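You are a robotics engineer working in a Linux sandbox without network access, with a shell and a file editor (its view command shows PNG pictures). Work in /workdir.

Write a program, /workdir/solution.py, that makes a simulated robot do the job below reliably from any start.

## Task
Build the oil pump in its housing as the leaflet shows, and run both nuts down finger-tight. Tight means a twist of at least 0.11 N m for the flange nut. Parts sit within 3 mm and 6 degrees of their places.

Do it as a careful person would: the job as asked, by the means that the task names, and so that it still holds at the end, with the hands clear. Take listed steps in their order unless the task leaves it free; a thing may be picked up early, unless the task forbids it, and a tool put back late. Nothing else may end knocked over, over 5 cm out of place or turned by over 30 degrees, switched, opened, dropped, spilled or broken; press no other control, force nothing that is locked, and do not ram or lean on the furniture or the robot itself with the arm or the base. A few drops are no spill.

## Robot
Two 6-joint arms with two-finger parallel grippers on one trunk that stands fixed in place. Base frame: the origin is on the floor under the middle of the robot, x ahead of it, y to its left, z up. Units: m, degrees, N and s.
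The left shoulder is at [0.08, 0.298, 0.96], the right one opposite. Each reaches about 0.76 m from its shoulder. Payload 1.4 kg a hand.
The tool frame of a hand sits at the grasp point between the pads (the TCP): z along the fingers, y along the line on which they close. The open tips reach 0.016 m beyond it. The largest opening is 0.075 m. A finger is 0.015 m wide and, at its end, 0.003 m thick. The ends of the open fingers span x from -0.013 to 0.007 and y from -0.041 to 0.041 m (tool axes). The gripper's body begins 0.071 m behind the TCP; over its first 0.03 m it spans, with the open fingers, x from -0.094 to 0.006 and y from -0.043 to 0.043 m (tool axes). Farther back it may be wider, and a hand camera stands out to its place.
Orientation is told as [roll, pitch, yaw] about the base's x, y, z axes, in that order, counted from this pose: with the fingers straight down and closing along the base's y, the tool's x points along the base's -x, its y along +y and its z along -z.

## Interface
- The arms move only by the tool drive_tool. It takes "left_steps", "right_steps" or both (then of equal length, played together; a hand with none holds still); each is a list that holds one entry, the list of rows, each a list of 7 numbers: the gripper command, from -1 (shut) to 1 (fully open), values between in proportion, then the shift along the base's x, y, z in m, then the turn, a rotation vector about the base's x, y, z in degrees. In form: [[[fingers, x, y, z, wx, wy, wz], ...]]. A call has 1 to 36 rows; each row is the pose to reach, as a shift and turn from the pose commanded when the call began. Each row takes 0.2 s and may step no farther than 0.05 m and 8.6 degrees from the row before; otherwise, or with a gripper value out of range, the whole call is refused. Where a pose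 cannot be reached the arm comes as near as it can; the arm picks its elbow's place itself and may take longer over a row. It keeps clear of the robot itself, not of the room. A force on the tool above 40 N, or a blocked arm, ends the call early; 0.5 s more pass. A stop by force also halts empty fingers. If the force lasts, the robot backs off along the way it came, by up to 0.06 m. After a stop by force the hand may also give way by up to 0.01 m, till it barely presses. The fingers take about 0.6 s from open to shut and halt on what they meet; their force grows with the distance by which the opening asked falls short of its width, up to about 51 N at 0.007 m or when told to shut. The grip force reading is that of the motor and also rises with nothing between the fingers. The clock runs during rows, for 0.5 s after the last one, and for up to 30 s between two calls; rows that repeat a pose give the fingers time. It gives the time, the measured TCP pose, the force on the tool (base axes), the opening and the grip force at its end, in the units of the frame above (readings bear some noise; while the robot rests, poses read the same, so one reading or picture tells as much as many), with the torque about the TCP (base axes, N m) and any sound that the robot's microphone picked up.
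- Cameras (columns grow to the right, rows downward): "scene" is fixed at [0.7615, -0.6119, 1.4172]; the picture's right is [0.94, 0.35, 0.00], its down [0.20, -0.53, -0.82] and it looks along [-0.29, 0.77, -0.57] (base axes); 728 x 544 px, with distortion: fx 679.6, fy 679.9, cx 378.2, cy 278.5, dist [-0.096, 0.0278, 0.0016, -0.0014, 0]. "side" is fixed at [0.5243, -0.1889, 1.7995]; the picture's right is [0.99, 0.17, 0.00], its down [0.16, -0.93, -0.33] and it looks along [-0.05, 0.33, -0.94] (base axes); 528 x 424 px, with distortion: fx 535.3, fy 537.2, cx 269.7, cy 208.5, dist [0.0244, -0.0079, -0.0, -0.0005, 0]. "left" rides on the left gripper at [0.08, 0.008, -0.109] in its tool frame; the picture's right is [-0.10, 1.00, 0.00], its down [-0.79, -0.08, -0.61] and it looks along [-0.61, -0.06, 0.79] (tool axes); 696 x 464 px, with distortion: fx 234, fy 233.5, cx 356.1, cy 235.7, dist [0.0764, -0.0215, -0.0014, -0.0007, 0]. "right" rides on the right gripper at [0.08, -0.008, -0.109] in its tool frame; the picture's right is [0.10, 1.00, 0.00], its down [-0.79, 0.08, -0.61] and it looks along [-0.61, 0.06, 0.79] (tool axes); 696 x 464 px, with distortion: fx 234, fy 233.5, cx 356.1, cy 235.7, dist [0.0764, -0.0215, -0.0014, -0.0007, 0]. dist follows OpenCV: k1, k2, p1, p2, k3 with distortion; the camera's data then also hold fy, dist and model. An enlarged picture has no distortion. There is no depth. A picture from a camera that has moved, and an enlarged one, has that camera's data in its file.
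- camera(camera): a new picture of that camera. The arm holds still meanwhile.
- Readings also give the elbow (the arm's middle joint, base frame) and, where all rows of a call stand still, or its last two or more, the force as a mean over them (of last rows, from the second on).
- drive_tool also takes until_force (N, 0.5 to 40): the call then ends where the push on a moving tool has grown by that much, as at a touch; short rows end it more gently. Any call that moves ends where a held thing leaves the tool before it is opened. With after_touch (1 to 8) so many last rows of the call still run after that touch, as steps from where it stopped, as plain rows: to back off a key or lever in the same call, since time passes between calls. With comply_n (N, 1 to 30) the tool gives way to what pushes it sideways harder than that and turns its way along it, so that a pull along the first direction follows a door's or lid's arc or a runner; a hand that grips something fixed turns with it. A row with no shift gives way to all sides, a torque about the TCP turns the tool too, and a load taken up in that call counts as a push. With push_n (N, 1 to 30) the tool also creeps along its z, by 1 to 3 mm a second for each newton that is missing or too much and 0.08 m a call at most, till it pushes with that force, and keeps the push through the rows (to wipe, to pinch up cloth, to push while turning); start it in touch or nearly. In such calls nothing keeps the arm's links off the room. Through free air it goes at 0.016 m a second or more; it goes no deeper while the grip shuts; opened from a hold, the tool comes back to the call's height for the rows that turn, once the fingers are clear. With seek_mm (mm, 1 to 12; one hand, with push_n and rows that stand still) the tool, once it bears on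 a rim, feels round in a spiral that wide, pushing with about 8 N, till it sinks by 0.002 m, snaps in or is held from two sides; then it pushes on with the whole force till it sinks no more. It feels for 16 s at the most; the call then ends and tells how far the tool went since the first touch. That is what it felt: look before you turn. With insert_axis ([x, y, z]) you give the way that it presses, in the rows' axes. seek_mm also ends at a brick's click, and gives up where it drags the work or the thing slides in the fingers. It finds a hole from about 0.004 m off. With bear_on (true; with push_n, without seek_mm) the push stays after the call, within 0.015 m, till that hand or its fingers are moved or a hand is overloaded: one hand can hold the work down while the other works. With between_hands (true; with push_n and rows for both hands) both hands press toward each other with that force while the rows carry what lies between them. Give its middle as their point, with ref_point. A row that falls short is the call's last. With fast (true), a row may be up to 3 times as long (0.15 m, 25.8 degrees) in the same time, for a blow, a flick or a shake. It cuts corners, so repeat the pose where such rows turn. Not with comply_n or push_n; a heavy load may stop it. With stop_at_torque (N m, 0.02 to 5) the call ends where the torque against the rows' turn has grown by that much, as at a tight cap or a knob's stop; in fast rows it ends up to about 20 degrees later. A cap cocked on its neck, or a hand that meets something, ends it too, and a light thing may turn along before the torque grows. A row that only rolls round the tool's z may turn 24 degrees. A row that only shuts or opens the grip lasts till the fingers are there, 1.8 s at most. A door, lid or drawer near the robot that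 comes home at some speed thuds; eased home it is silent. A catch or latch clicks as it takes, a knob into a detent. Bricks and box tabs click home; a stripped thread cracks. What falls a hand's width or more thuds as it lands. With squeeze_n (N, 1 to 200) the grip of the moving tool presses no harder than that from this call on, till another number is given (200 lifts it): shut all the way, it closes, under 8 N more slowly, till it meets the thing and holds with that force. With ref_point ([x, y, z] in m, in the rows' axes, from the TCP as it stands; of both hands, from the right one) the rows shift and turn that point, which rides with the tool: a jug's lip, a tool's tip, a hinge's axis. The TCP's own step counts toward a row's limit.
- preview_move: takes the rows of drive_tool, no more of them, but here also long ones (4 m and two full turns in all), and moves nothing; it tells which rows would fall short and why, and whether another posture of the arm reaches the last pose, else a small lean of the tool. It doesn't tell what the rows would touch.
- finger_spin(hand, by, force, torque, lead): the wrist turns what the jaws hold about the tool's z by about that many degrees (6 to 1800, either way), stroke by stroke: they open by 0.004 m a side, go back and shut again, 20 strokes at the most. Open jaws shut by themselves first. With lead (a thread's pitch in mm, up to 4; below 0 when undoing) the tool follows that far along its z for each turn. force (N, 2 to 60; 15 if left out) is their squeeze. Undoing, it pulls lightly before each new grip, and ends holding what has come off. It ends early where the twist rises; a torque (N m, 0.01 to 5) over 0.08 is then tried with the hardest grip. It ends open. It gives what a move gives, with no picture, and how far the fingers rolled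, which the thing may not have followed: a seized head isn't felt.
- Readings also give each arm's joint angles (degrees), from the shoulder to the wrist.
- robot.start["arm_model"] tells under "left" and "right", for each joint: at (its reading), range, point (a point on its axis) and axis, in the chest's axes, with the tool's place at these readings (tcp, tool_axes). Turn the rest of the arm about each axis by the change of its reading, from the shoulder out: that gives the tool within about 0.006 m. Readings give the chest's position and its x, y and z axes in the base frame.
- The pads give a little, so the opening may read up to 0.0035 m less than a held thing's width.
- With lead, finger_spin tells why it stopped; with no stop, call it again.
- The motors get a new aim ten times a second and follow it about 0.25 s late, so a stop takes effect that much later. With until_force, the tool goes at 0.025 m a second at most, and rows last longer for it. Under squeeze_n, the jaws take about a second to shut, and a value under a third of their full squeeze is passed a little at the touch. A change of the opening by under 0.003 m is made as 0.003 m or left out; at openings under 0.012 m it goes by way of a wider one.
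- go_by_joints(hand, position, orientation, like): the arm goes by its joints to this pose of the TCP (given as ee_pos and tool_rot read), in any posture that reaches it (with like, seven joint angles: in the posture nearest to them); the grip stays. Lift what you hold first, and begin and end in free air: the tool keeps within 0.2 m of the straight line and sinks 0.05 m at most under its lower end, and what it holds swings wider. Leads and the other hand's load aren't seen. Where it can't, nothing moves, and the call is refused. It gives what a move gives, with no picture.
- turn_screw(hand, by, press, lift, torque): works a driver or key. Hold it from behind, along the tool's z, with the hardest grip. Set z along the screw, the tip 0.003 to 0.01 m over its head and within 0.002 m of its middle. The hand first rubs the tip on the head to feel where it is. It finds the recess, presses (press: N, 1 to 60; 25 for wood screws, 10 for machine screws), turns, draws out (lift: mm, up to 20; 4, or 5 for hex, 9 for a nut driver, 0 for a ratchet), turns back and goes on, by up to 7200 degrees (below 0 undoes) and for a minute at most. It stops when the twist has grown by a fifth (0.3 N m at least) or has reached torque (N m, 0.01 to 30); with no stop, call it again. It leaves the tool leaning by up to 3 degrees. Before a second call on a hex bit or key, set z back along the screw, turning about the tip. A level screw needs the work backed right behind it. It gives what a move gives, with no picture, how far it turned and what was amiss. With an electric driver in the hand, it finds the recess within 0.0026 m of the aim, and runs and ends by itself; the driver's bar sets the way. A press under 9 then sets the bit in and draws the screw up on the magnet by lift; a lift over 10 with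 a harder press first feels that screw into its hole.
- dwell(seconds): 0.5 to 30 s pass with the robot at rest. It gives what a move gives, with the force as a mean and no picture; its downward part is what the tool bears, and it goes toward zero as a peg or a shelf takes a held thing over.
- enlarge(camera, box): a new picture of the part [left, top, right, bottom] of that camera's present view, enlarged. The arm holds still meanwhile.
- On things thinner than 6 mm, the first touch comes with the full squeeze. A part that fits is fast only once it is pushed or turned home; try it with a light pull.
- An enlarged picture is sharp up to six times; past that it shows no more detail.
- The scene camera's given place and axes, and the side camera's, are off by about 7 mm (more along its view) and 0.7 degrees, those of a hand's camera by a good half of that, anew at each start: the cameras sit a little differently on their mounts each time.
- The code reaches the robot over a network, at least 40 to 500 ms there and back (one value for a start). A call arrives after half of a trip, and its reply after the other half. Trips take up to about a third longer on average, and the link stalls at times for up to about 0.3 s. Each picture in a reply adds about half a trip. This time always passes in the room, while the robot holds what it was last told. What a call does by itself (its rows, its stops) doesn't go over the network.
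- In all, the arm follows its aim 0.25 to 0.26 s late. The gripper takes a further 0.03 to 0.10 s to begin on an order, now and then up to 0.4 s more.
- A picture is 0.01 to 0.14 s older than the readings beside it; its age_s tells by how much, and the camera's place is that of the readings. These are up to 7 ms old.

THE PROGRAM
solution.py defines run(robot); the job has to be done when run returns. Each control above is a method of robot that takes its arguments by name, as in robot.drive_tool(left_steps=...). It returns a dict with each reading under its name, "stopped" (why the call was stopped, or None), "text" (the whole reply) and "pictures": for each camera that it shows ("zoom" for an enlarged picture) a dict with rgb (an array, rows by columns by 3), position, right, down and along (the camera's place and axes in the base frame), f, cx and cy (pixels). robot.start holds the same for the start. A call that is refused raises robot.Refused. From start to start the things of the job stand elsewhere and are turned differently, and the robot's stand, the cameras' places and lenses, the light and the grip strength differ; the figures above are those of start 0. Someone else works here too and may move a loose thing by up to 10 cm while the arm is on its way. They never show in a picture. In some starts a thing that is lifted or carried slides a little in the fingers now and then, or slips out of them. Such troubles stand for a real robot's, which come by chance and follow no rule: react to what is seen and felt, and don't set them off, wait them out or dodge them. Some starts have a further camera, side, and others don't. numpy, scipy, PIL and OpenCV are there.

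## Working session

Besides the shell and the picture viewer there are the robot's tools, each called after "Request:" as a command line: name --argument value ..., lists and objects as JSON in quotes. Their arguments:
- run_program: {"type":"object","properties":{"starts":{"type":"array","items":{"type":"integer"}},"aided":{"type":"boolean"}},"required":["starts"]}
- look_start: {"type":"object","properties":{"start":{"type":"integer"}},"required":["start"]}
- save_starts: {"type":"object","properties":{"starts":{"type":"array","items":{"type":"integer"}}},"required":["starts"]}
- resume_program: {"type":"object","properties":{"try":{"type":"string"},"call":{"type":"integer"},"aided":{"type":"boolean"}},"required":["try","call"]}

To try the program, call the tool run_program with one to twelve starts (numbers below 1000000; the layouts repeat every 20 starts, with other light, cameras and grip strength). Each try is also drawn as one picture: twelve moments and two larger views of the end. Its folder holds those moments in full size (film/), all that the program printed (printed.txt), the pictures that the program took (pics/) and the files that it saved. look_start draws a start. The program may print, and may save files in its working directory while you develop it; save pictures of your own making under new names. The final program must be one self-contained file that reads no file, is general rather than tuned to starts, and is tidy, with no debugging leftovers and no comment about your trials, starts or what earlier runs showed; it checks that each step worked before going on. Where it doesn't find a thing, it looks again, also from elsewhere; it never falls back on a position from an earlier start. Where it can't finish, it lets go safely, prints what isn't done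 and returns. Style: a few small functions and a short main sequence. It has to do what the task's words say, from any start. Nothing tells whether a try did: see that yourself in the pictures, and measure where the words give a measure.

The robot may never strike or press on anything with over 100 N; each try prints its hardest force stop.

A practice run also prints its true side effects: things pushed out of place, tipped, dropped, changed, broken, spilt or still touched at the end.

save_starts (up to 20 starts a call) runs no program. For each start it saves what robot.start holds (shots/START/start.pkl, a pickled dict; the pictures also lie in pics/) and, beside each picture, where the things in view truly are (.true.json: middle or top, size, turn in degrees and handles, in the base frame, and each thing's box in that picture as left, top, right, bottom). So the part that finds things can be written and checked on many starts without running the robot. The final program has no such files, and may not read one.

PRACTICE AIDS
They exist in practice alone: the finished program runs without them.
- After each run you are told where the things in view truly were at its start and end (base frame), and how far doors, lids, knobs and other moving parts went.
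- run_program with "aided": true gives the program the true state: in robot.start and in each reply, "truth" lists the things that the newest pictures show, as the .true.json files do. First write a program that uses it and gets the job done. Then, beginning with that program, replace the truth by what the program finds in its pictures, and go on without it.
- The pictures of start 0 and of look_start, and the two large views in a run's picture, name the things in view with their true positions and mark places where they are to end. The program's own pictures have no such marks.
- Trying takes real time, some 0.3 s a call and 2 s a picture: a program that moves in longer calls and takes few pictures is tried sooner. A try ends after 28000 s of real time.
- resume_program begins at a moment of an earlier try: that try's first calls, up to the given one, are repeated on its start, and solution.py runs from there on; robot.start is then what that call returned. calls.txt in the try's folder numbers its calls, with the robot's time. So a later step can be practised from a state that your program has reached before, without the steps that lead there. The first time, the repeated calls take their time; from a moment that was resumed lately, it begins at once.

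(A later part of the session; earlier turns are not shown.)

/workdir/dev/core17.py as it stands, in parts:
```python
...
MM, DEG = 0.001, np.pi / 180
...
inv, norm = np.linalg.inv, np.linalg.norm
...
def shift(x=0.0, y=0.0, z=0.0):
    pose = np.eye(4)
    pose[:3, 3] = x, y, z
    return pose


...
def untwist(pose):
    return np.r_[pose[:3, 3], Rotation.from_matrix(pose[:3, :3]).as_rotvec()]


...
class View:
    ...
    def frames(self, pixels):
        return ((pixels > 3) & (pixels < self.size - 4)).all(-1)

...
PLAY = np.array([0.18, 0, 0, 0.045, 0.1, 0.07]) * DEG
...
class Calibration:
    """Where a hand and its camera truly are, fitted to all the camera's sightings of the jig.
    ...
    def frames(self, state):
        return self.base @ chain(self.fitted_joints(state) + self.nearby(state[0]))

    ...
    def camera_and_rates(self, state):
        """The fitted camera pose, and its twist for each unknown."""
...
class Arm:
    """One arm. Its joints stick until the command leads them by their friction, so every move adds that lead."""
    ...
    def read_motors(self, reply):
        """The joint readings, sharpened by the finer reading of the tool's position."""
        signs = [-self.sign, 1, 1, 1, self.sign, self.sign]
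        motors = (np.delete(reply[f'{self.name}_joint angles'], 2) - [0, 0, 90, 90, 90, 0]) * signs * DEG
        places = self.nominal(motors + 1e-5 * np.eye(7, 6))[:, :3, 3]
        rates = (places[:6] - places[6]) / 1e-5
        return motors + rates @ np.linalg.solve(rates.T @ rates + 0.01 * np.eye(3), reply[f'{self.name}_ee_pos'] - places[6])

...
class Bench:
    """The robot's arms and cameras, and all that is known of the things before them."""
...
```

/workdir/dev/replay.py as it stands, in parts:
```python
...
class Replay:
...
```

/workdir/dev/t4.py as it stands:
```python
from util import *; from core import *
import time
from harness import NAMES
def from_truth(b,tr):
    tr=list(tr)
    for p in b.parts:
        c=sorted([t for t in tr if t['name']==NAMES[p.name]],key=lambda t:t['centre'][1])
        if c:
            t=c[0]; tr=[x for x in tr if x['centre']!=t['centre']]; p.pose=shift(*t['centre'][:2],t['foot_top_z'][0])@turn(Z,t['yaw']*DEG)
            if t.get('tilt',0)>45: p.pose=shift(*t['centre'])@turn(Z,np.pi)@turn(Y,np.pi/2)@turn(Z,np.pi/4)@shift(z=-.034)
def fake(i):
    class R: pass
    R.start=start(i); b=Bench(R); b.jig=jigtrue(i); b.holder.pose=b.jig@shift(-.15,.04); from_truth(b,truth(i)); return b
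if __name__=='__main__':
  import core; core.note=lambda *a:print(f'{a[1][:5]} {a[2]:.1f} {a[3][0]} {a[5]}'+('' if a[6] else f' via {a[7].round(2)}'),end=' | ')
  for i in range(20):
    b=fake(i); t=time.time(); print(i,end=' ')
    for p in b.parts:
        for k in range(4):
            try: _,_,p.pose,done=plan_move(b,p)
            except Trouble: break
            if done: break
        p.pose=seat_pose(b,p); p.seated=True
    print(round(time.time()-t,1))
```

```bash
cd /workdir/dev; cat > cal2.py <<'EOF'
import pickle,glob,numpy as np
for f in sorted(glob.glob('cal/*.pkl')):
    jig,rec=pickle.load(open(f,'rb'))
    for sg in 1,-1:
        E=[r[-1] for r in rec if r[1][0][1,3]*sg>0]; print(f[4:-4],rec[-1][0],sg,len(E),[E[k][4][[0,3,4,5]].round(1).tolist() for k in (4,12,len(E)//2,-1)])
EOF
python cal2.py; grep -n "TROUBLE\|plan " /workdir/runs/017_start20/log.txt | cut -c1-170; grep -n "TROUBLE\|plan " /workdir/runs/017_start40/log.txt | cut -c1-170
```

```text
017_start20 960 1 114 [[0.1, 0.1, 0.1, -0.1], [0.4, 0.0, 0.1, 0.0], [0.6, 0.1, 0.3, 0.2], [0.6, 0.2, 0.4, 0.4]]
017_start20 960 -1 61 [[0.2, 0.0, -0.1, -0.0], [0.2, -0.0, -0.1, 0.0], [0.2, 0.0, -0.1, 0.0], [0.2, 0.0, -0.1, 0.1]]
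017_start25 705 1 69 [[0.3, -0.1, -0.1, 0.0], [0.1, -0.1, -0.2, 0.1], [0.3, -0.1, 0.0, 0.3], [0.3, -0.1, 0.2, 0.4]]
017_start25 705 -1 75 [[-0.0, 0.1, -0.0, 0.0], [0.2, 0.0, 0.3, 0.2], [0.4, 0.3, 0.2, 0.1], [0.4, 0.3, 0.7, 0.3]]
017_start31 739 1 69 [[0.1, 0.1, -0.1, 0.1], [0.2, -0.0, -0.4, 0.2], [0.7, 0.1, -0.2, 0.4], [0.5, 0.2, 0.4, 0.3]]
017_start31 739 -1 71 [[-0.1, 0.0, 0.0, -0.0], [-0.0, 0.1, 0.0, 0.1], [0.1, 0.1, 0.1, 0.0], [0.4, 0.2, 0.4, 0.3]]
017_start32 1345 1 88 [[0.8, 0.1, -0.4, 0.0], [0.8, 0.0, -0.5, 0.2], [1.3, 0.3, 0.1, 0.4], [0.9, 0.8, 0.3, 0.4]]
017_start32 1345 -1 80 [[0.5, -0.1, -0.1, -0.1], [0.9, -0.3, 0.1, -0.0], [0.8, -0.3, 0.1, 0.0], [0.6, -0.5, 0.4, 0.1]]
017_start33 714 1 72 [[0.1, 0.1, -0.1, 0.0], [0.2, 0.1, -0.0, 0.1], [0.2, 0.0, 0.0, 0.3], [0.3, 0.1, 0.5, 0.2]]
017_start33 714 -1 74 [[-0.1, 0.1, -0.0, 0.0], [-0.0, 0.1, -0.2, 0.1], [0.1, 0.1, -0.1, 0.1], [0.2, 0.2, 0.3, 0.3]]
017_start36 720 1 49 [[0.1, 0.0, -0.1, 0.0], [0.2, 0.0, -0.1, 0.3], [0.2, 0.1, -0.1, 0.4], [0.2, -0.0, -0.2, 0.2]]
017_start36 720 -1 90 [[0.0, 0.1, 0.0, -0.0], [0.2, 0.1, 0.2, 0.2], [0.3, 0.2, 0.4, 0.3], [0.3, 0.4, 0.4, 0.2]]
017_start38 697 1 36 [[-0.1, 0.1, -0.1, 0.1], [-0.3, -0.8, 0.4, 0.0], [-0.3, -0.9, 0.4, -0.1], [0.2, -0.7, 0.4, 0.1]]
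017_start38 697 -1 89 [[-0.0, 0.1, 0.0, -0.0], [0.3, 0.1, 0.4, 0.2], [0.4, 0.1, 0.3, 0.3], [0.3, 0.1, 0.6, 0.1]]
017_start39 861 1 110 [[-0.0, 0.1, 0.0, -0.0], [0.6, 0.2, 0.5, 0.3], [0.7, 0.1, 0.7, 0.3], [0.5, -0.0, 0.9, 0.2]]
017_start39 861 -1 55 [[0.1, 0.0, -0.1, 0.0], [0.1, 0.0, -0.0, 0.1], [0.1, 0.0, -0.1, 0.1], [0.1, 0.0, -0.1, 0.2]]
017_start47 739 1 72 [[0.2, 0.2, -0.1, -0.0], [0.3, 0.2, -0.2, 0.1], [0.3, 0.2, -0.1, 0.1], [0.4, 0.1, 0.3, 0.2]]
017_start47 739 -1 76 [[-0.0, 0.1, 0.1, -0.1], [-0.0, 0.1, 0.1, 0.0], [0.2, 0.0, 0.1, -0.0], [0.2, -0.0, 0.1, 0.2]]
74:[59 83] plan outer rotor 1.8093 left 18 24 True [0.53 0.21 0.78]
96:[73 137] TROUBLE stopped in row 9 (left hand): the held thing left the tool; the commanded pose is now the measured one
119:[84 148] plan outer rotor 1.9516 left 330 24 True [0.53 0.21 0.78]
142:[99 180] TROUBLE stopped in row 8 (left hand): the held thing left the tool; the commanded pose is now the measured one
165:[110 191] plan outer rotor 1.8916 left 18 24 True [0.53 0.21 0.78]
229:[148 257] plan inner rotor 0.8621 left 234 30 True [0.53 0.21 0.76]
320:[215 371] plan plunger 1.3317 left 342 24 True [0.52 0.25 0.78]
408:[277 464] plan spring 1.3088 left 24 24 True [0.52 0.25 0.78]
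494:[340 561] plan cover 9.7544 left 294 48 False [0.42 0.1  0.74]
533:[372 619] plan cover 1.1761 left 6 24 True [0.53 0.21 0.79]
610:[431 717] plan first nut 4.2813 left 348 30 True [0.58 0.19 0.8 ]
678:[486 804] plan second nut 7.3753 left 282 24 True [0.49 0.23 0.8 ]
685:[491 815] TROUBLE the second nut is not where it was
695:[500 826] plan second nut 9.3171 left 282 24 True [0.49 0.23 0.8 ]
706:[510 850] TROUBLE the second nut is not where it was
716:[519 861] plan second nut 11.3826 left 282 24 True [0.49 0.23 0.8 ]
723:[524 876] TROUBLE the second nut is not where it was
733:[533 887] plan second nut 13.283 left 288 24 True [0.49 0.23 0.8 ]
740:[538 901] TROUBLE the second nut is not where it was
750:[547 912] plan second nut 15.2654 left 282 24 True [0.49 0.23 0.8 ]
757:[552 928] TROUBLE the second nut is not where it was
767:[561 939] plan second nut 17.0363 left 258 30 True [0.49 0.23 0.8 ]
797:[589 990] TROUBLE the fingers do not get round the second nut
806:[596 1000] plan second nut 17.9097 left 282 24 True [0.49 0.23 0.8 ]
813:[601 1011] TROUBLE the second nut is not where it was
823:[610 1022] plan second nut 18.9256 left 300 24 True [0.49 0.23 0.8 ]
835:[621 1048] TROUBLE the second nut is not where it was
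845:[630 1058] plan second nut 19.5947 left 258 30 True [0.49 0.23 0.8 ]
75:[59 80] plan outer rotor 1.8143 left 18 24 True [0.52 0.2  0.78]
87:[63 115] TROUBLE something has been moved
109:[72 124] plan outer rotor 1.9094 left 312 30 True [0.52 0.2  0.78]
182:[119 200] plan inner rotor 0.8634 left 234 30 True [0.53 0.2  0.76]
260:[173 290] plan plunger 1.3316 left 336 24 True [0.51 0.24 0.78]
316:[209 346] plan spring 1.3177 left 24 24 True [0.51 0.24 0.78]
400:[273 448] plan cover 12.6839 left 288 48 False [0.36 0.   0.74]
451:[317 520] plan cover 1.2048 left 0 24 True [0.52 0.2  0.79]
545:[391 634] plan first nut 4.296 left 348 30 True [0.57 0.18 0.8 ]
609:[442 712] plan second nut 8.3293 left 288 24 True [0.48 0.22 0.8 ]
616:[447 723] TROUBLE the second nut is not where it was
626:[456 733] plan second nut 9.5829 left 282 24 True [0.48 0.22 0.8 ]
633:[461 748] TROUBLE the second nut is not where it was
643:[470 758] plan second nut 12.3225 left 288 24 True [0.48 0.22 0.8 ]
650:[475 772] TROUBLE the second nut is not where it was
660:[484 783] plan second nut 13.9495 left 282 24 True [0.48 0.22 0.8 ]
667:[489 798] TROUBLE the second nut is not where it was
677:[498 808] plan second nut 15.7539 left 282 24 True [0.48 0.22 0.8 ]
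684:[503 823] TROUBLE the second nut is not where it was
694:[512 833] plan second nut 16.7625 left 258 30 True [0.48 0.22 0.8 ]
```

```bash
cd /workdir/dev; ./lg 017_start20 486 500; ./lg 017_start20 561 590; ./lg 017_start20 630 680; ls ../runs/017_start20 | grep -E "^04(8|9)|^05[678]" ; cat sheet.py
```

```text
[486 804] bearing left 0.7325 [-0.74 -1.66 -0.09 -0.06  0.03 -0.09]
[486 804] bearing right 0.746 [-0.65  0.12 -0.52 -0.02  0.05  0.02]
[486 804] plan second nut 7.3753 left 282 24 True [0.49 0.23 0.8 ]
[487 815] lag 0.3555
[487 815] travel left 0.84 [ 1.57  1.37  3.28  0.21 -0.42  0.24]
[490 815] bearing left 0.7399 [-1.4   2.51 -1.94  0.15  0.4   0.19]
[491 815] refit second nut [] [ 0.  0.  0. -0. -0. -0.]
[491 815] TROUBLE the second nut is not where it was
[492 824] lag 0.5218
[492 824] travel left 0.84 [ 2.15 -0.12 -3.3  -0.33 -0.03 -0.28]
[498 826] bearing left 0.7544 [-0.82 -1.29 -0.21 -0.07  0.06 -0.07]
[498 826] bearing right 0.6825 [-0.25  0.02 -0.33 -0.03  0.02  0.  ]
[500 826] recognise 10 [0.93, 0.97] [[621.0, 157.0, 740.0], [622.0, 157.0, 740.0]]
[500 826] plan second nut 9.3171 left 282 24 True [0.49 0.23 0.8 ]
[561 939] recognise 10 [0.93, 0.96] [[621.0, 157.0, 740.0], [622.0, 157.0, 740.0]]
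[561 939] plan second nut 17.0363 left 258 30 True [0.49 0.23 0.8 ]
[562 954] lag 0.8848
[562 954] travel left 0.84 [ 0.37 -0.41  2.6  -0.1  -0.49 -0.42]
[565 954] bearing left 0.8226 [ 0.32  1.29 -0.43  0.07  0.15  0.16]
[566 954] refit second nut [0.91] [ 0.09  0.24  0.78 -0.47  0.02 -0.33]
[567 957] lag 0.2687
[568 958] lag 0.2024
[569 960] lag 0.1923
[570 961] lag 0.4598
[571 963] lag 0.3172
[572 964] lag 0.3204
[573 966] lag 1.6763
[574 968] lag 2.4463
[575 969] lag 0.8296
[577 971] refit second nut [0.96] [-1.61 -1.06 -1.22  0.07  0.25 -0.19]
[578 973] lag 0.4905
[579 975] lag 0.3111
[580 976] lag 0.288
[581 978] lag 0.302
[582 979] lag 0.2433
[583 981] lag 0.7903
[584 982] lag 0.7792
[585 984] lag 0.5421
[586 985] lag 0.5219
[587 987] lag 0.5132
[588 988] lag 0.5077
[589 990] lag 0.5276
[589 990] at grip [-2.46  0.82 -2.    0.35  0.77 -0.04]
[589 990] TROUBLE the fingers do not get round the second nut
[590 998] lag 0.672
[590 998] travel left 0.84 [ 5.67  0.73 -0.76 -0.14 -0.64 -0.21]
[630 1058] recognise 10 [0.94, 0.96] [[621.0, 157.0, 740.0], [622.0, 157.0, 740.0]]
[630 1058] plan second nut 19.5947 left 258 30 True [0.49 0.23 0.8 ]
[631 1073] lag 0.5498
[631 1073] travel left 0.84 [ 0.9  -1.51  4.49 -0.22 -0.44 -0.21]
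[634 1073] bearing left 0.8272 [ 0.36  0.93 -0.19  0.01  0.05  0.11]
[635 1073] refit second nut [0.91] [ 0.06  0.16  0.79 -0.44 -0.01 -0.3 ]
[636 1076] lag 0.373
[637 1078] lag 0.3539
[638 1079] lag 0.3137
[639 1080] lag 0.4738
[640 1082] lag 0.352
[641 1084] lag 0.6317
[642 1085] lag 0.2099
[643 1086] lag 0.8853
[644 1088] lag 0.2587
[646 1090] refit second nut [0.92] [-1.24 -2.23 -0.4  -0.02  0.19 -0.33]
[647 1092] lag 0.4683
[648 1094] lag 0.6222
[649 1095] lag 0.1656
[650 1097] lag 0.4145
[650 1097] at grip [-0.16  0.45 -0.57  0.47  0.08  0.16]
[651 1098] shut 0.0119 [ 0.07  0.92 -0.8   0.59  0.02  0.15]
[652 1100] lag 1.5443
[653 1108] lag 0.9373
[653 1108] travel left 0.865 [ 6.99 -1.34 10.02 -0.49 -1.83  0.35]
[654 1110] lag 0.0959
[654 1110] travel right 0.84 [ 0.17 -0.33 -0.47  0.01  0.03  0.01]
[656 1110] bearing left 0.7874 [ 0.24  0.45  0.42 -0.08  0.06  0.09]
[656 1110] bearing right 0.9706 [ 1.76  0.13 -0.36 -0.16 -0.21 -0.04]
[656 1110] refit second nut [0.88] [ 0.14  0.07 -0.29  0.21  0.53 -1.91]
[657 1114] lag 0.3756
[658 1115] lag 0.2527
[659 1117] lag 0.4391
[660 1118] lag 0.0831
[661 1120] lag 0.5104
[662 1121] lag 0.2057
[663 1123] lag 0.1071
[665 1123] bearing left 0.8005 [-0.54 -1.71 -0.38 -0.09  0.13 -0.14]
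[665 1123] bearing right 0.9706 [ 0.44  0.67 -0.49 -0.08 -0.1  -0.01]
[665 1123] refit second nut [0.83] [ 0.22 -0.03 -0.06 -0.29 -0.23 -3.37]
[665 1123] hover [-0.78 -1.08 -3.87  0.16  0.42  3.26]
[666 1126] lag 0.6231
[667 1127] lag 0.2495
[668 1128] lag 0.1794
[669 1130] lag 0.0774
[671 1130] bearing left 0.7872 [ 0.16  1.33  0.29 -0.02  0.08  0.19]
[671 1130] bearing right 0.9853 [ 0.43  0.63 -0.5  -0.08 -0.1  -0.01]
[671 1130] refit second nut [0.82] [-0.07  0.    0.07  0.11 -0.25 -6.11]
[671 1130] hover [ 0.51  0.99 -2.35  0.01  0.53  6.25]
[672 1133] lag 0.2986
[673 1134] lag 0.4377
[674 1136] lag 0.37
[675 1137] lag 0.1883
[676 1139] lag 0.1523
[677 1140] lag 0.1602
[678 1142] lag 0.2085
[679 1143] lag 0.1031
import sys,glob,cv2,numpy as np
fs=[f for a in sys.argv[2:] for f in sorted(glob.glob(f'/workdir/runs/{sys.argv[1]}/snap/{a}*'))] if len(sys.argv)>2 else sorted(glob.glob('/workdir/runs/'+sys.argv[1]))
ims=[]
for f in fs:
    im=cv2.imread(f)
    for k in range(im.shape[1]//696):
        i=im[:,k*696:(k+1)*696].copy(); cv2.putText(i,f.split('/')[-3]+' '+f.split('/')[-1],(5,18),0,0.6,(0,255,255),2); ims.append(i)
ims=ims[:20]; n=2 if len(ims)<5 else 3 if len(ims)<10 else 4
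ims+=[ims[0]*0]*(-len(ims)%n); G=np.vstack([np.hstack(ims[j:j+n]) for j in range(0,len(ims),n)]); k=min(1,1800/G.shape[1])
cv2.imwrite('/workdir/view/a.png',cv2.resize(G,None,fx=k,fy=k,interpolation=cv2.INTER_AREA))
```

```bash
cd /workdir/dev; python sheet.py 017_start20 0491 0566 0577 0646; ls ../runs/017_start20 ../runs/017_start20/pics | head -30
```

```text
../runs/017_start20:
calls.pkl
calls.txt
film
film.png
log.txt
pics
printed.txt
snap
solution.py

../runs/017_start20/pics:
000_left.json
000_left.png
000_right.json
000_right.png
000_scene.json
000_scene.png
000_side.json
000_side.png
003_side.json
003_side.png
013_zoom.json
013_zoom.png
015_left.json
015_left.png
017_left.json
017_left.png
020_left.json
020_left.png
```

View /workdir/view/a.png

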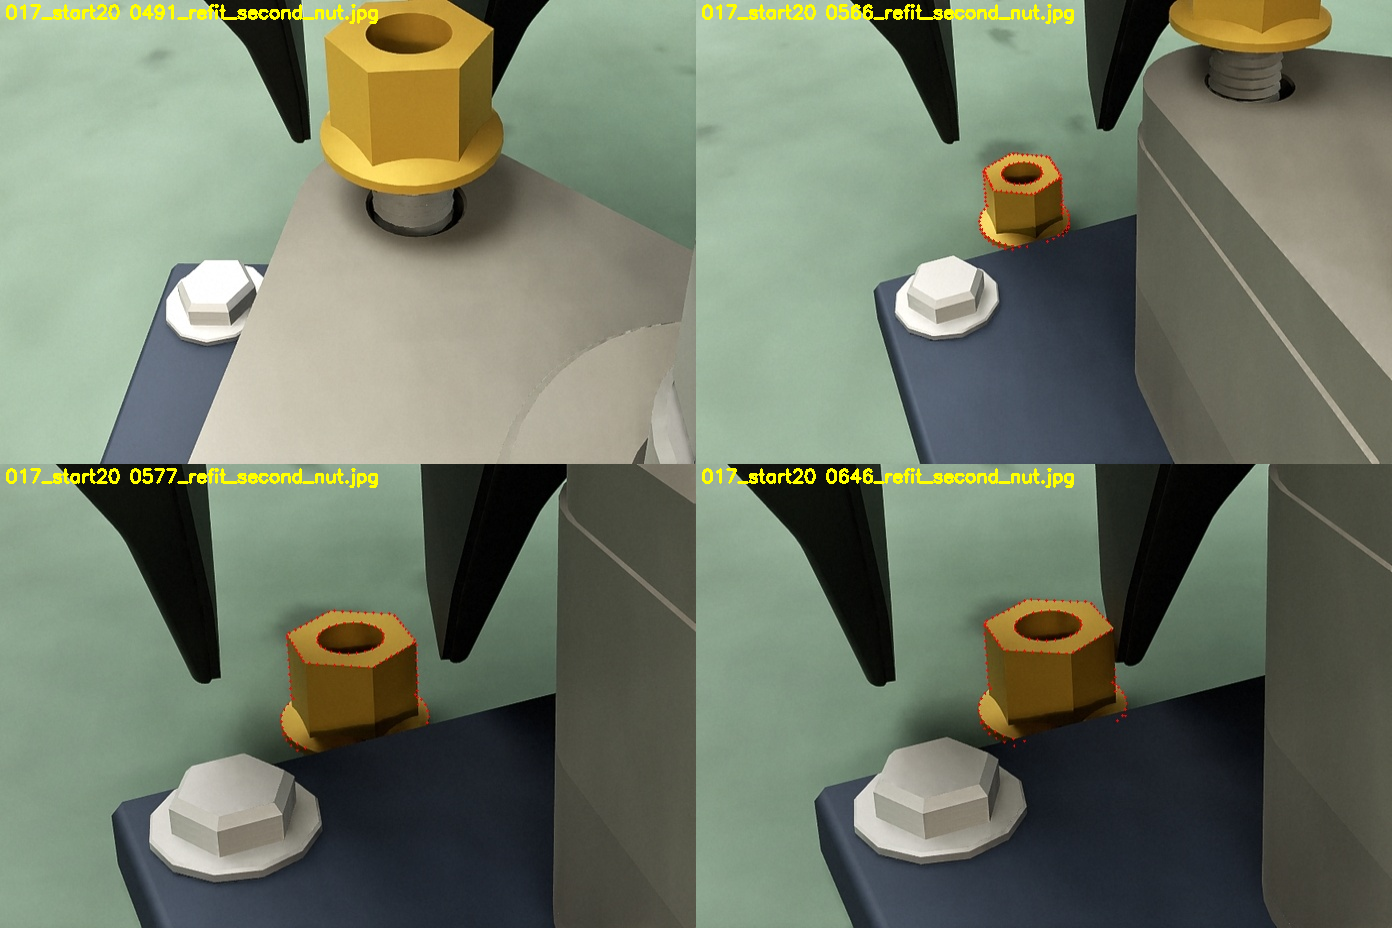

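```bash
cd /workdir/dev; cat replay.py | head -60; cat harness.py; cat ed.py; cat build.py
```

```text
from t4 import *
import core,harness
class End(Exception): pass
def calls(run):
    f=open(f'/workdir/runs/{run}/calls.pkl','rb'); C=[]
    try:
        while 1: C.append(pickle.load(f))
    except EOFError: return C
class Replay:
    class Refused(Exception): pass
    def __init__(s,run,stop=1e9):
        s.C=calls(run); R=f'/workdir/runs/{run}/pics/'; s.n=0; s.stop=stop
        pics=sorted([f for f in glob.glob(R+'*.png') if '/000_' not in f],key=lambda f:int(f.split('/')[-1].split('_')[0])); s.pics=dict(zip([i for i,c in enumerate(s.C) if c[0] in('camera','enlarge')],pics))
        s.start=s.C[0][2]
        for c,p in s.start['pictures'].items(): p['rgb']=np.array(Image.open(R+f'000_{c}.png').convert('RGB'))
    def reply(s,n):
        r=s.C[n][2]
        return {**r,'pictures':{c:{**p,'rgb':np.array(Image.open(s.pics[n]).convert('RGB'))} for c,p in r['pictures'].items()}}
    def __getattr__(s,name):
        def call(**k):
            s.n+=1
            if s.n>s.stop or s.n>=len(s.C) or s.C[s.n][0]!=name: raise End(s.n)
            return s.reply(s.n)
        return call
import pickle,time,numpy as np,sys,traceback
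np.set_printoptions(precision=2,suppress=True,linewidth=200)
class Log:
    def __init__(s,robot):
        s.r=robot; s.start=robot.start; s.Refused=robot.Refused; s.f=open('log.txt','w',buffering=1); s.rec=open('calls.pkl','wb'); s.n=0; s.truth=robot.start.get('truth',[]); s.t=0
        pickle.dump(('start',{},s.strip(robot.start)),s.rec); CUR[0]=s
    def strip(s,r): return {**r,'pictures':{c:{k:v for k,v in p.items() if k!='rgb'} for c,p in r.get('pictures',{}).items()}}
    def say(s,*a): print(f'[{s.n} {s.t:.0f}]',*a,file=s.f)
    def __getattr__(s,name):
        def call(**k):
            s.n+=1
            try: r=getattr(s.r,name)(**k)
            except s.Refused as e:
                s.say('REFUSED',name,e); pickle.dump((name,k,str(e)),s.rec); raise
            s.t=r.get('time',s.t); pickle.dump((name,k,s.strip(r)),s.rec); s.rec.flush()
            if r.get('truth'): s.truth=r['truth']
            odd=[l for l in r['text'].split('\n') if not l.startswith(('time:','left_','right_','chest ','left joints','right joints'))]
            if (r.get('stopped') or odd) and name not in('camera','enlarge'): s.say('TEXT',name,r.get('stopped'),odd)
            return r
        return call
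def mmdeg(g): return g/np.r_[[1e-3]*3,[np.pi/180]*3]
CUR=[None]
def fmt(x):
    if isinstance(x,np.ndarray) and x.shape==(6,): return mmdeg(x)
    if isinstance(x,float): return round(float(x),4)
    return x
def note(*a):
    (CUR[0].say if CUR[0] else print)(*map(fmt,a))
def snap(tag,views,things,blockers=()):
    import os,cv2; from util import show
    if not CUR[0] or not views: return
    os.makedirs('snap',exist_ok=True)
    ims=[cv2.resize(show(v,things,list(blockers)),(696,464)) for v in views]
    ims=[i[::-1,::-1] if v.size[0]==696 else i for i,v in zip(ims,views)]
    cv2.imwrite(f'snap/{CUR[0].n:04d}_{tag.replace(" ","_")}.jpg',np.hstack(ims)[...,::-1])
NAMES={'outer rotor':'outer rotor','inner rotor':'inner rotor','plunger':'relief plunger','spring':'relief spring','cover':'pump cover','first nut':'flange nut','second nut':'flange nut'}
def audit(b):
    for p in b.loose:
        if p.pose is None: note('  AT',p.name,None); continue
        T=np.linalg.inv(b.jig)@p.pose; c=T@[*((p.body.low+p.body.high)/2e3),1]
        note('  AT',p.name,(c[:3]*1e3).round(1).tolist(),round(np.degrees(np.arctan2(T[1,0],T[0,0])),1),round(np.degrees(np.arccos(min(T[2,2],1))),1))
def sub(f,a,b,n=1):
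    import glob
    f=glob.glob(f'/workdir/src/{f}_*.py')[0]; s=open(f).read(); assert s.count(a)>=1 and (n==0 or s.count(a)==n),(f,s.count(a),a); open(f,'w').write(s.replace(a,b))
import glob,sys
src=''.join(open(f).read() for f in sorted(glob.glob('/workdir/src/[a-z]_*.py'))).rstrip()+'\n'
dev=src.replace('\nMM, DEG =','import sys; sys.path.insert(0,"/workdir/dev"); from harness import note, snap, audit, Log\nMM, DEG =',1)
open('/workdir/dev/core.py','w').write(dev)
if 'dev' in sys.argv: open('/workdir/solution.py','w').write(dev)
if 'final' in sys.argv: open('/workdir/solution.py','w').write(''.join(l for l in src.splitlines(True) if not l.rstrip().endswith('# DEV')))
```

```bash
cd /workdir/dev; cat > cal3.py <<'EOF'
import sys,pickle,glob,numpy as np
import core17 as c
from core17 import *
def calls(run):
    f=open(f'/workdir/runs/{run}/calls.pkl','rb'); C=[]
    try:
        while 1: C.append(pickle.load(f))
    except EOFError: return C
class New(Calibration):
    def __init__(s,base,mount,m,d,keep,slack):
        s.DOUBT=np.r_[Calibration.DOUBT[:24],d*PLAY+1e-9]; s.keep=keep; s.SLACK=slack*DEG
        super().__init__(base,mount); s.errors[4]=s.expected[4]=m*PLAY
    def add(self,state,camera,cov):
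        self.sightings = [s for s in self.sightings if norm(s[0][0] - state[0]) > 8 * DEG or (self.keep==1 and s[0][1][0]*state[1][0]<0) or (self.keep==2 and (s[0][1]*state[1])[[0,4]].min()<0)] + [(state, camera, cov)]
        for _ in range(3):
            stiffness, pull = self.prior.copy(), self.prior @ (self.expected - self.errors).ravel()
            for state, camera, cov in self.sightings:
                fitted, rates = self.camera_and_rates(state)
                slack = rates[:, 12:18] * self.SLACK
                weight, miss = inv(cov + slack @ slack.T), untwist(inv(fitted) @ camera)
                stiffness += rates.T @ weight @ rates
                pull += rates.T @ weight @ miss
            self.cov = inv(stiffness)
            self.errors += (self.cov @ pull).reshape(5, 6)
        self.rest = self.SLACK * slack.T @ weight @ (miss - rates @ self.cov @ pull)
V={'old':None,'new .65':(0.65,0.35,0,0.06),'new keep':(0.65,0.35,1,0.06),'keep s.04':(0.65,0.35,1,0.04)}
tot={k:[] for k in V}
for f in sorted(glob.glob('cal/*.pkl'))[int(sys.argv[1])::2]:
    run=f[4:-4]; jig,rec=pickle.load(open(f,'rb')); C=calls(run)
    for sg,name in (1,'left'),(-1,'right'):
        R=[r for r in rec if r[1][0][1,3]*sg>0]
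        a=Arm.__new__(Arm); a.name=name; a.sign=sg; a.shoulder=shift(0.06,0.3*sg,0.96)
        M=[a.read_motors(x[2]) if isinstance(x[2],dict) and x[0] in('start','drive_tool','go_by_joints') and (x[0]=='start' or name+'_steps' in x[1] or x[1].get('hand')==name) else None for x in C[:R[-1][0]+1]]
        out=[]
        for k,v in V.items():
            m=Calibration(*R[0][1]) if v is None else New(*R[0][1],*v)
            m.errors[0]=m.expected[0]=R[0][2][0]; m.prior[:6,:6]=R[0][3][:6,:6]
            n=0; mot=M[0]; s=np.zeros(6); E=[]; last=None
            for r in R:
                for x in M[n+1:r[0]+1]:
                    if x is not None: s=np.clip(s-(x-mot)/np.maximum(m.errors[4],0.03*DEG),-1,1); mot=x
                n=r[0]; st=r[4] if v is None else (mot,s)
                e=norm((m.frames(st)[6]-r[5]@inv(m.mount))[:2,3])
                near=norm((r[5]@inv(m.mount)-jig)[:3,3])<0.13
                if last is not None and norm(last-st[0])<8*DEG and near: E.append(e)
                last=st[0]; m.add(st,r[5],r[6])
            tot[k]+=E; out.append(f'{k}: {np.sqrt(np.mean(np.square(E)))*1e3:.2f}'+('' if v is None else ' '+str((m.errors[4][[0,3,4,5]]/DEG).round(2).tolist())))
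        print(run,name,len(E),' | '.join(out),flush=True)
print({k:(round(np.sqrt(np.mean(np.square(E)))*1e3,2),round(np.median(E)*1e3,2)) for k,E in tot.items()})
EOF
cat /tmp/bash_jobs.1000/dc533b9642d2/rc; export OMP_NUM_THREADS=1 OPENBLAS_NUM_THREADS=1; (python cal3.py 0 > /tmp/c0 2>&1 &  python cal3.py 1 > /tmp/c1 2>&1; wait); cat /tmp/c0 /tmp/c1 | grep -v Warn
```

```text
017_start20 left 52 old: 0.93 | new .65: 0.95 [0.06, 0.02, 0.05, 0.04] | new keep: 0.93 [0.07, 0.02, 0.05, 0.03] | keep s.04: 0.93 [0.06, 0.02, 0.03, 0.03]
  return _methods._mean(a, axis=axis, dtype=dtype,
  ret = ret.dtype.type(ret / rcount)
017_start20 right 0 old: nan | new .65: nan [0.13, 0.03, 0.07, 0.04] | new keep: nan [0.12, 0.03, 0.07, 0.04] | keep s.04: nan [0.12, 0.03, 0.08, 0.04]
017_start31 left 27 old: 1.05 | new .65: 1.13 [0.08, 0.02, 0.04, 0.03] | new keep: 1.10 [0.07, 0.02, 0.05, 0.03] | keep s.04: 1.09 [0.06, 0.02, 0.03, 0.02]
017_start31 right 19 old: 0.60 | new .65: 0.60 [0.1, 0.03, 0.04, 0.03] | new keep: 0.60 [0.09, 0.02, 0.04, 0.03] | keep s.04: 0.60 [0.08, 0.02, 0.02, 0.02]
017_start33 left 25 old: 0.92 | new .65: 0.88 [0.12, 0.03, 0.04, 0.04] | new keep: 0.90 [0.13, 0.03, 0.05, 0.04] | keep s.04: 0.90 [0.14, 0.03, 0.05, 0.04]
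017_start33 right 30 old: 0.54 | new .65: 0.51 [0.14, 0.02, 0.05, 0.04] | new keep: 0.53 [0.09, 0.02, 0.05, 0.03] | keep s.04: 0.52 [0.09, 0.01, 0.05, 0.03]
017_start36 left 2 old: 1.49 | new .65: 1.27 [0.13, 0.03, 0.09, 0.04] | new keep: 1.47 [0.13, 0.03, 0.08, 0.03] | keep s.04: 1.54 [0.13, 0.03, 0.09, 0.02]
017_start36 right 46 old: 0.66 | new .65: 0.71 [0.12, 0.02, 0.04, 0.04] | new keep: 0.71 [0.09, 0.02, 0.05, 0.03] | keep s.04: 0.71 [0.09, 0.01, 0.04, 0.03]
017_start39 left 54 old: 0.95 | new .65: 0.95 [0.09, 0.04, -0.0, 0.04] | new keep: 0.99 [0.09, 0.04, 0.01, 0.04] | keep s.04: 1.01 [0.08, 0.04, -0.01, 0.03]
017_start39 right 0 old: nan | new .65: nan [0.15, 0.03, 0.07, 0.04] | new keep: nan [0.15, 0.03, 0.07, 0.04] | keep s.04: nan [0.15, 0.03, 0.08, 0.04]
{'old': (np.float64(0.85), np.float64(0.48)), 'new .65': (np.float64(0.86), np.float64(0.48)), 'new keep': (np.float64(0.87), np.float64(0.48)), 'keep s.04': (np.float64(0.88), np.float64(0.49))}
017_start25 left 20 old: 0.71 | new .65: 0.63 [0.12, 0.04, 0.06, 0.03] | new keep: 0.63 [0.12, 0.03, 0.06, 0.03] | keep s.04: 0.62 [0.12, 0.04, 0.06, 0.02]
017_start25 right 33 old: 0.70 | new .65: 0.64 [0.1, 0.02, 0.02, 0.04] | new keep: 0.66 [0.09, 0.03, 0.03, 0.04] | keep s.04: 0.65 [0.09, 0.02, 0.01, 0.03]
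017_start32 left 38 old: 1.18 | new .65: 1.18 [0.01, 0.0, 0.06, 0.03] | new keep: 1.04 [0.04, 0.01, 0.05, 0.03] | keep s.04: 1.16 [0.03, -0.0, 0.04, 0.02]
017_start32 right 7 old: 0.52 | new .65: 0.57 [0.07, 0.05, 0.04, 0.05] | new keep: 0.56 [0.07, 0.05, 0.04, 0.03] | keep s.04: 0.65 [0.08, 0.06, 0.04, 0.02]
017_start34 left 29 old: 0.56 | new .65: 0.62 [0.13, 0.03, 0.08, 0.04] | new keep: 0.62 [0.13, 0.03, 0.08, 0.04] | keep s.04: 0.61 [0.13, 0.03, 0.09, 0.04]
017_start34 right 18 old: 0.97 | new .65: 0.86 [0.1, 0.06, 0.02, 0.05] | new keep: 0.88 [0.11, 0.06, 0.02, 0.05] | keep s.04: 0.86 [0.1, 0.07, 0.0, 0.05]
017_start38 left 3 old: 1.62 | new .65: 1.62 [0.13, 0.06, 0.03, 0.05] | new keep: 1.62 [0.16, 0.06, 0.01, 0.05] | keep s.04: 1.62 [0.16, 0.06, -0.01, 0.04]
017_start38 right 46 old: 0.69 | new .65: 0.72 [0.11, 0.03, 0.02, 0.05] | new keep: 0.73 [0.08, 0.02, 0.02, 0.05] | keep s.04: 0.73 [0.08, 0.02, 0.01, 0.04]
017_start47 left 25 old: 1.15 | new .65: 1.09 [0.1, 0.03, 0.05, 0.04] | new keep: 1.13 [0.1, 0.03, 0.05, 0.04] | keep s.04: 1.12 [0.1, 0.03, 0.05, 0.04]
017_start47 right 27 old: 0.76 | new .65: 0.71 [0.15, 0.03, 0.08, 0.04] | new keep: 0.71 [0.14, 0.04, 0.07, 0.04] | keep s.04: 0.71 [0.14, 0.04, 0.07, 0.04]
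{'old': (np.float64(0.87), np.float64(0.49)), 'new .65': (np.float64(0.85), np.float64(0.44)), 'new keep': (np.float64(0.83), np.float64(0.43)), 'keep s.04': (np.float64(0.85), np.float64(0.43))}cat: /tmp/bash_jobs.1000/dc533b9642d2/rc: No such file or directory
```

```bash
cd /workdir/dev; ls ../runs/017_start32/snap | grep nobear | tr '\n' ' '; grep -n "strokes\|TROUBLE\|DONE" ../runs/017_start32/log.txt | cut -c1-120 | tail -32; grep -h "strokes" ../runs/01[457]*/log.txt | cut -d']' -f2 | sort -k2 -n | awk '{printf "%s/%s/%s/%s/%s  ", $2,$3,$4,$5,$6}'
```

```text
0431_nobearing.jpg 0899_nobearing.jpg 0914_nobearing.jpg 0921_nobearing.jpg 0938_nobearing.jpg 0946_nobearing.jpg 0963_nobearing.jpg 0980_nobearing.jpg 0997_nobearing.jpg 1006_nobearing.jpg 1023_nobearing.jpg 1040_nobearing.jpg 1048_nobearing.jpg 1065_nobearing.jpg 1071_nobearing.jpg 1096_nobearing.jpg 1120_nobearing.jpg 1135_nobearing.jpg 1152_nobearing.jpg 1194_nobearing.jpg 1206_nobearing.jpg 1237_nobearing.jpg 1250_nobearing.jpg 1301_nobearing.jpg 1307_nobearing.jpg 1313_nobearing.jpg 1340_nobearing.jpg 1363_nobearing.jpg 3:[3 2] DONE find the housing
24:[20 39] DONE calibrate the left arm
43:[34 73] DONE calibrate the right arm
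161:[125 214] DONE fit the outer rotor
279:[213 353] DONE fit the inner rotor
529:[420 678] DONE fit the plunger
651:[516 829] DONE fit the spring
801:[638 1012] DONE fit the cover
929:[746 1180] DONE fit the first nut
1093:[890 1404] DONE fit the second nut
1100:[897 1413] strokes 9.5208 0 120 6 48
1303:[1109 1828] TROUBLE the grip missed the first nut
1311:[1118 1841] strokes 9.517 0 120 6 48
1371:[1177 1942] TROUBLE the left arm is held up
1373:[1179 1951] TROUBLE the left arm is held up
1378:[1183 1951] strokes 9.5218 0 120 6 48
1382:[1185 1959] TROUBLE the left arm is held up
1389:[1192 1968] strokes 9.5193 0 120 6 48
1419:[1220 2016] TROUBLE the left arm is held up
1421:[1222 2024] TROUBLE the left arm is held up
1426:[1226 2024] strokes 9.5293 0 120 6 48
1430:[1228 2032] TROUBLE the left arm is held up
1437:[1235 2040] strokes 9.5318 0 120 6 48
1494:[1292 2140] TROUBLE the left arm is held up
1501:[1299 2149] strokes 9.502 0 120 6 48
1541:[1338 2223] strokes 9.4984 0 120 6 48
5.5235/0/180/306/24  5.7175/0/180/306/24  5.7381/0/180/336/24  5.7404/0/180/336/24  5.7406/0/180/336/24  5.7406/0/180/336/24  5.7409/0/180/336/24  5.741/0/180/336/24  5.7419/0/180/336/24  5.9922/1/180/18/24  6.0541/0/180/336/24  6.1/0/180/336/24  6.1266/1/180/30/24  6.1669/1/180/18/24  6.2362/1/180/18/24  6.3437/1/180/30/24  6.3785/1/180/18/24  6.382/1/180/30/24  6.4863/1/180/30/24  6.4972/0/180/336/24  6.8073/1/180/24/18  7.2771/1/120/54/30  7.2968/0/120/0/30  7.3004/1/120/66/30  7.3438/1/120/60/30  7.3743/1/120/60/30  7.3929/1/120/60/30  7.4097/1/120/60/36  7.4142/0/120/0/36  7.4287/0/120/0/36  7.4377/1/120/60/36  7.447/0/120/0/36  7.4475/0/120/0/36  7.454/0/120/0/36  7.4565/1/120/66/36  7.4624/1/120/60/36  7.465/0/120/0/36  7.5064/1/120/60/36  7.5255/0/120/0/36  7.5446/0/120/0/36  7.5453/0/120/336/36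  7.5915/1/120/60/36  7.6517/0/120/0/36  7.6517/0/120/336/36  7.7314/1/120/66/36  7.7858/1/120/66/36  7.8076/1/120/54/36  7.8651/1/120/60/36  7.9186/1/120/66/36  7.9338/1/120/66/36  9.4984/0/120/6/48  9.502/0/120/6/48  9.517/0/120/6/48  9.5193/0/120/6/48  9.5208/0/120/6/48  9.5218/0/120/6/48  9.5293/0/120/6/48  9.5318/0/120/6/48  
```

```bash
cd /workdir/dev; python sheet.py 017_start32 0431_no 0899_no 0914_no 0963_no 1096_no 1340_no; ./lg 017_start32 897 1112 "vote|spots|AT |lag|TEXT"
```

```text
[897 1413] bearing left 0.6709 [ 0.43  0.44 -1.3   0.12  0.03  0.07]
[897 1413] bearing right 0.746 [-0.23 -0.36 -0.58 -0.02  0.05 -0.01]
[897 1413] strokes 9.5208 0 120 6 48
[898 1422] travel left 0.855 [ 1.86  0.49  3.33  0.16 -0.59  0.33]
[899 1422] bearing left 0.2447 [ 1.11  2.65  1.44  0.41 -0.58  0.15]
[899 1422] refit first nut [] [ 0.  0.  0. -0. -0. -0.]
[914 1444] bearing left 0.3286 [ 0.11  3.46  2.02  0.47 -0.5   0.36]
[914 1444] refit first nut [] [ 0.  0.  0. -0. -0. -0.]
[918 1456] stroke 59.1364 115.7546 -0.8377 0.0119
[921 1462] bearing left 0.2222 [ 0.82  1.9   1.66  0.19 -0.44  0.17]
[921 1462] refit first nut [] [ 0.  0.  0. -0.  0.  0.]
[935 1488] stroke 58.7316 118.6398 -0.0635 0.012
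[938 1495] bearing left 0.1529 [-0.01  3.31  0.75  0.12 -0.15  0.31]
[938 1495] refit first nut [] [ 0.  0.  0. -0. -0. -0.]
[943 1507] stroke 58.3194 120.1178 -0.5588 0.0148
[946 1513] bearing left 0.1864 [ 0.19  3.13  1.72  0.35 -0.23  0.22]
[946 1513] refit first nut [] [ 0.  0.  0. -0. -0.  0.]
[960 1540] stroke 57.9004 119.0044 -0.6648 0.014
[963 1546] bearing left 0.2014 [ 0.12  3.27  2.04  0.29 -0.25  0.26]
[963 1546] refit first nut [] [ 0.  0.  0. -0. -0. -0.]
[977 1573] stroke 57.4849 119.2527 -0.6408 0.012
[980 1579] bearing left 0.2146 [ 1.02  2.41  2.25  0.19 -0.46  0.23]
[980 1579] refit first nut [] [ 0.  0.  0. -0. -0. -0.]
[994 1607] stroke 57.0686 120.0246 -0.6148 0.0148
[997 1613] bearing left 0.1855 [ 0.2   3.11  2.05  0.34 -0.26  0.24]
[997 1613] refit first nut [] [ 0.  0.  0. -0. -0. -0.]
[1003 1628] stroke 56.6497 119.436 -0.9975 0.012
[1006 1634] bearing left 0.2057 [ 0.39  2.87  1.88  0.25 -0.22  0.23]
[1006 1634] refit first nut [] [ 0.  0.  0.  0.  0. -0.]
[1020 1661] stroke 56.2315 118.4223 -0.3988 0.0146
[1023 1668] bearing left 0.2324 [ 1.04  2.94  1.94  0.24 -0.45  0.27]
[1023 1668] refit first nut [] [ 0.  0.  0.  0. -0.  0.]
[1037 1695] stroke 55.819 119.5244 0.4263 0.0145
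[1040 1702] bearing left 0.195 [ 1.    2.78  2.53  0.21 -0.39  0.25]
[1040 1702] refit first nut [] [ 0.  0.  0. -0. -0.  0.]
[1045 1716] stroke 55.4054 120.8494 -0.3101 0.0146
[1048 1722] bearing left 0.1844 [ 0.13  3.34  1.71  0.31 -0.27  0.27]
[1048 1722] refit first nut [] [ 0.  0.  0. -0.  0. -0.]
[1062 1747] stroke 54.9847 119.1824 -0.4995 0.012
[1065 1753] bearing left 0.2256 [ 0.92  2.84  2.28  0.28 -0.51  0.25]
[1065 1753] refit first nut [] [ 0.  0.  0.  0. -0. -0.]
[1068 1765] stroke 54.5692 119.9615 -0.8411 0.0146
[1071 1772] bearing left 0.225 [ 1.    2.99  2.32  0.32 -0.43  0.27]
[1071 1772] refit first nut [] [ 0.  0.  0. -0. -0.  0.]
[1086 1796] tighten 2 47.8087 [0.07, -0.22, 0.13] 0.0146
[1087 1797] tighten 4 45.8037 [0.03, -0.29, 0.09] 0.0146
[1088 1798] tighten 6 43.9404 [0.15, 0.07, 0.12] 0.0146
[1089 1800] tighten 8 42.0992 [0.01, -0.03, 0.14] 0.0146
[1090 1801] tighten 10 39.6489 [0.01, -0.19, 0.1] 0.0146
[1091 1802] tighten 12 37.9722 [0.04, -0.14, 0.14] 0.0146
[1092 1803] tighten 14 35.7754 [-0.06, -0.22, 0.11] 0.0146
[1093 1804] tighten 16 34.1941 [0.09, -0.03, 0.08] 0.0146
[1093 1804] stroke 54.1497 119.1398 34.1941 0.0146
[1096 1808] bearing left 0.4772 [ 0.54  1.85 -0.32  0.12  0.13  0.12]
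[1096 1808] refit first nut [] [ 0.  0.  0. -0. -0.  0.]
[1109 1828] TROUBLE the grip missed the first nut
[1112 1839] travel left 0.84 [-0.15 -1.22 -3.72 -0.72  1.06 -1.18]
```

View /workdir/view/a.png

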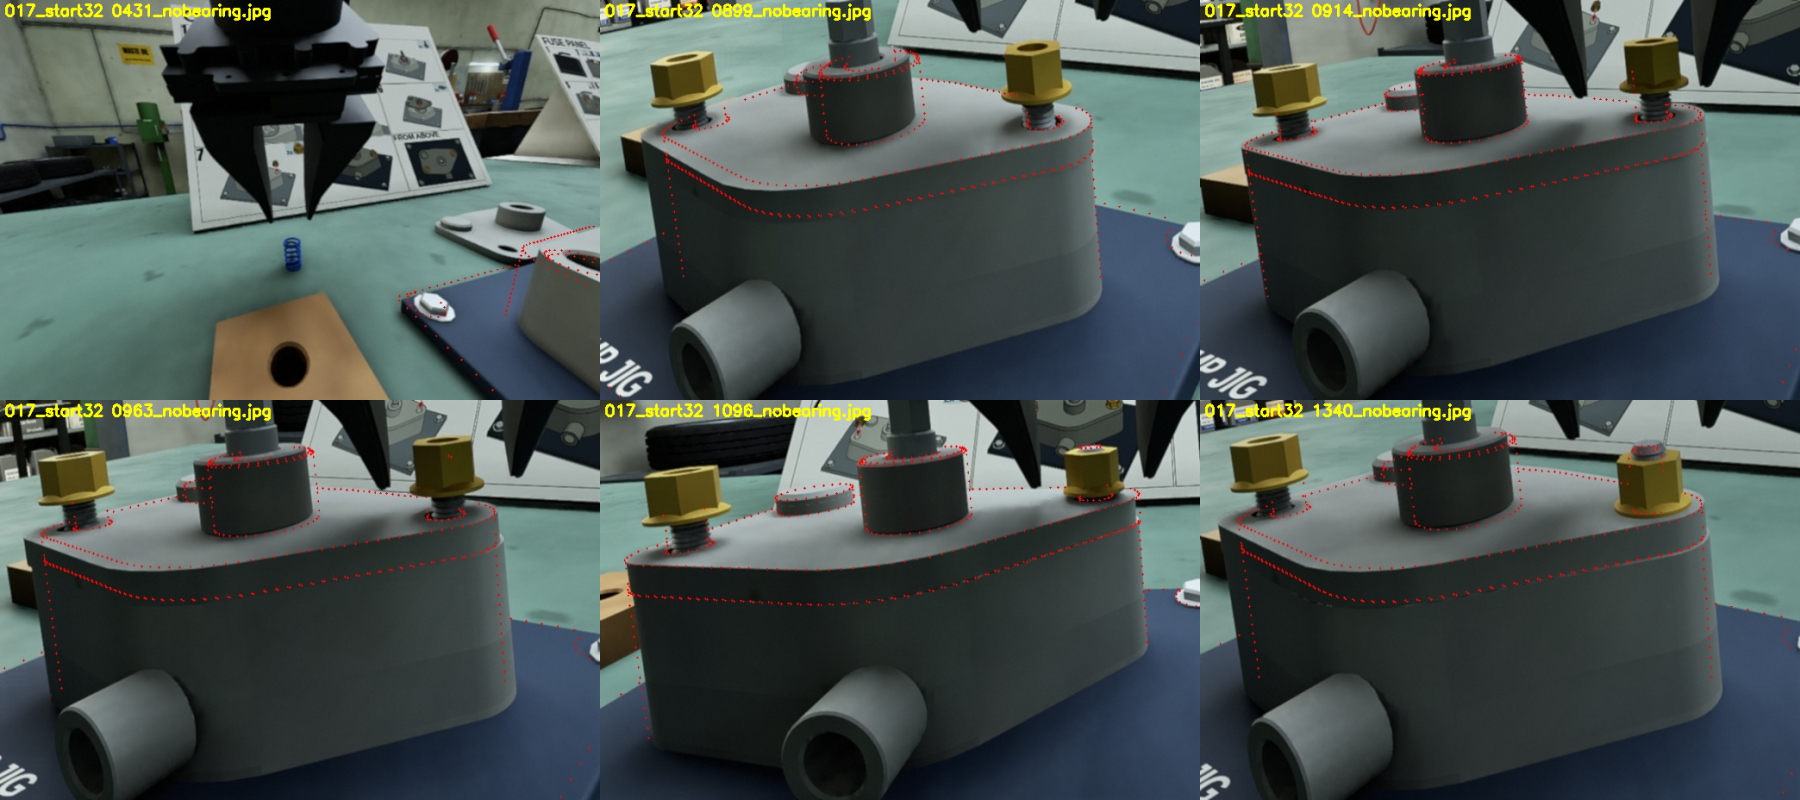

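```bash
cd /workdir/dev; cat > bear.py <<'EOF'
import sys,importlib,copy
sys.modules['core']=importlib.import_module('core'+sys.argv[1][1:3])
from replay import *
tb=Bench.take_bearing
for run in sys.argv[1:]:
    Q=[]
    core.note=lambda *a:Q.append(a[2]) if a[0]=='bearing' else None; core.snap=lambda *a:None; core.audit=lambda *a:None; core.Log=lambda r:r; core.print=lambda *a:None
    R=Replay(run); rec=[]
    def take(s,viewer,view):
        st=dict(n=R.n,name=viewer.name,view=copy.copy(view),cov=viewer.camera_cov,jig=s.jig,parts=[(p.pose,p.seated) for p in (*s.parts,s.holder)]); st['view'].cache={}
        r=tb(s,viewer,view); st['q']=Q[-1]
        if Q[-1]<0.6: rec.append(st)
        return r
    Bench.take_bearing=take
    try: core.run(R)
    except End: pass
    pickle.dump(rec,open(f'/workdir/dev/cal/{run}.bear','wb')); print(run,[(r['n'],round(r['q'],2)) for r in rec],flush=True)
EOF
for r in ../runs/017_*; do echo -n "$(basename $r): "; grep bearing $r/log.txt | awk '$5<0.5{a++} $5<0.6{b++} END{print a+0,b+0,NR}'; done
export OMP_NUM_THREADS=1 OPENBLAS_NUM_THREADS=1; (python bear.py 017_start32 > /tmp/c0 2>&1 &  python bear.py 017_start39 > /tmp/c1 2>&1; wait); cat /tmp/c0 /tmp/c1
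```

```text
017_start20: 1 2 178
017_start25: 2 2 148
017_start31: 3 3 145
017_start32: 28 33 198
017_start33: 1 2 149
017_start34: 21 23 173
017_start35: 0 1 71
017_start36: 0 1 141
017_start38: 10 16 137
017_start39: 6 41 173
017_start40: 4 14 156
017_start47: 2 14 152
017_start32 [(431, 0.15), (649, 0.6), (757, 0.6), (899, 0.24), (914, 0.33), (921, 0.22), (938, 0.15), (946, 0.19), (963, 0.2), (980, 0.21), (997, 0.19), (1006, 0.21), (1023, 0.23), (1040, 0.2), (1048, 0.18), (1065, 0.23), (1071, 0.23), (1096, 0.48), (1120, 0.17), (1135, 0.47), (1152, 0.22), (1194, 0.18), (1206, 0.49), (1237, 0.19), (1241, 0.58), (1250, 0.2), (1275, 0.59), (1301, 0.18), (1307, 0.19), (1313, 0.22), (1340, 0.17), (1345, 0.54), (1363, 0.49)]
017_start39 [(150, 0.55), (586, 0.54), (593, 0.57), (603, 0.55), (610, 0.54), (619, 0.54), (625, 0.55), (637, 0.56), (646, 0.56), (650, 0.51), (662, 0.53), (672, 0.53), (678, 0.54), (685, 0.53), (691, 0.53), (698, 0.54), (703, 0.51), (708, 0.44), (713, 0.5), (718, 0.51), (723, 0.5), (728, 0.45), (734, 0.53), (743, 0.46), (747, 0.53), (754, 0.52), (763, 0.45), (768, 0.52), (775, 0.54), (784, 0.45), (788, 0.52), (799, 0.54), (808, 0.42), (812, 0.52), (819, 0.56), (828, 0.53), (833, 0.53), (842, 0.53), (851, 0.56), (854, 0.53), (861, 0.53)]
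```

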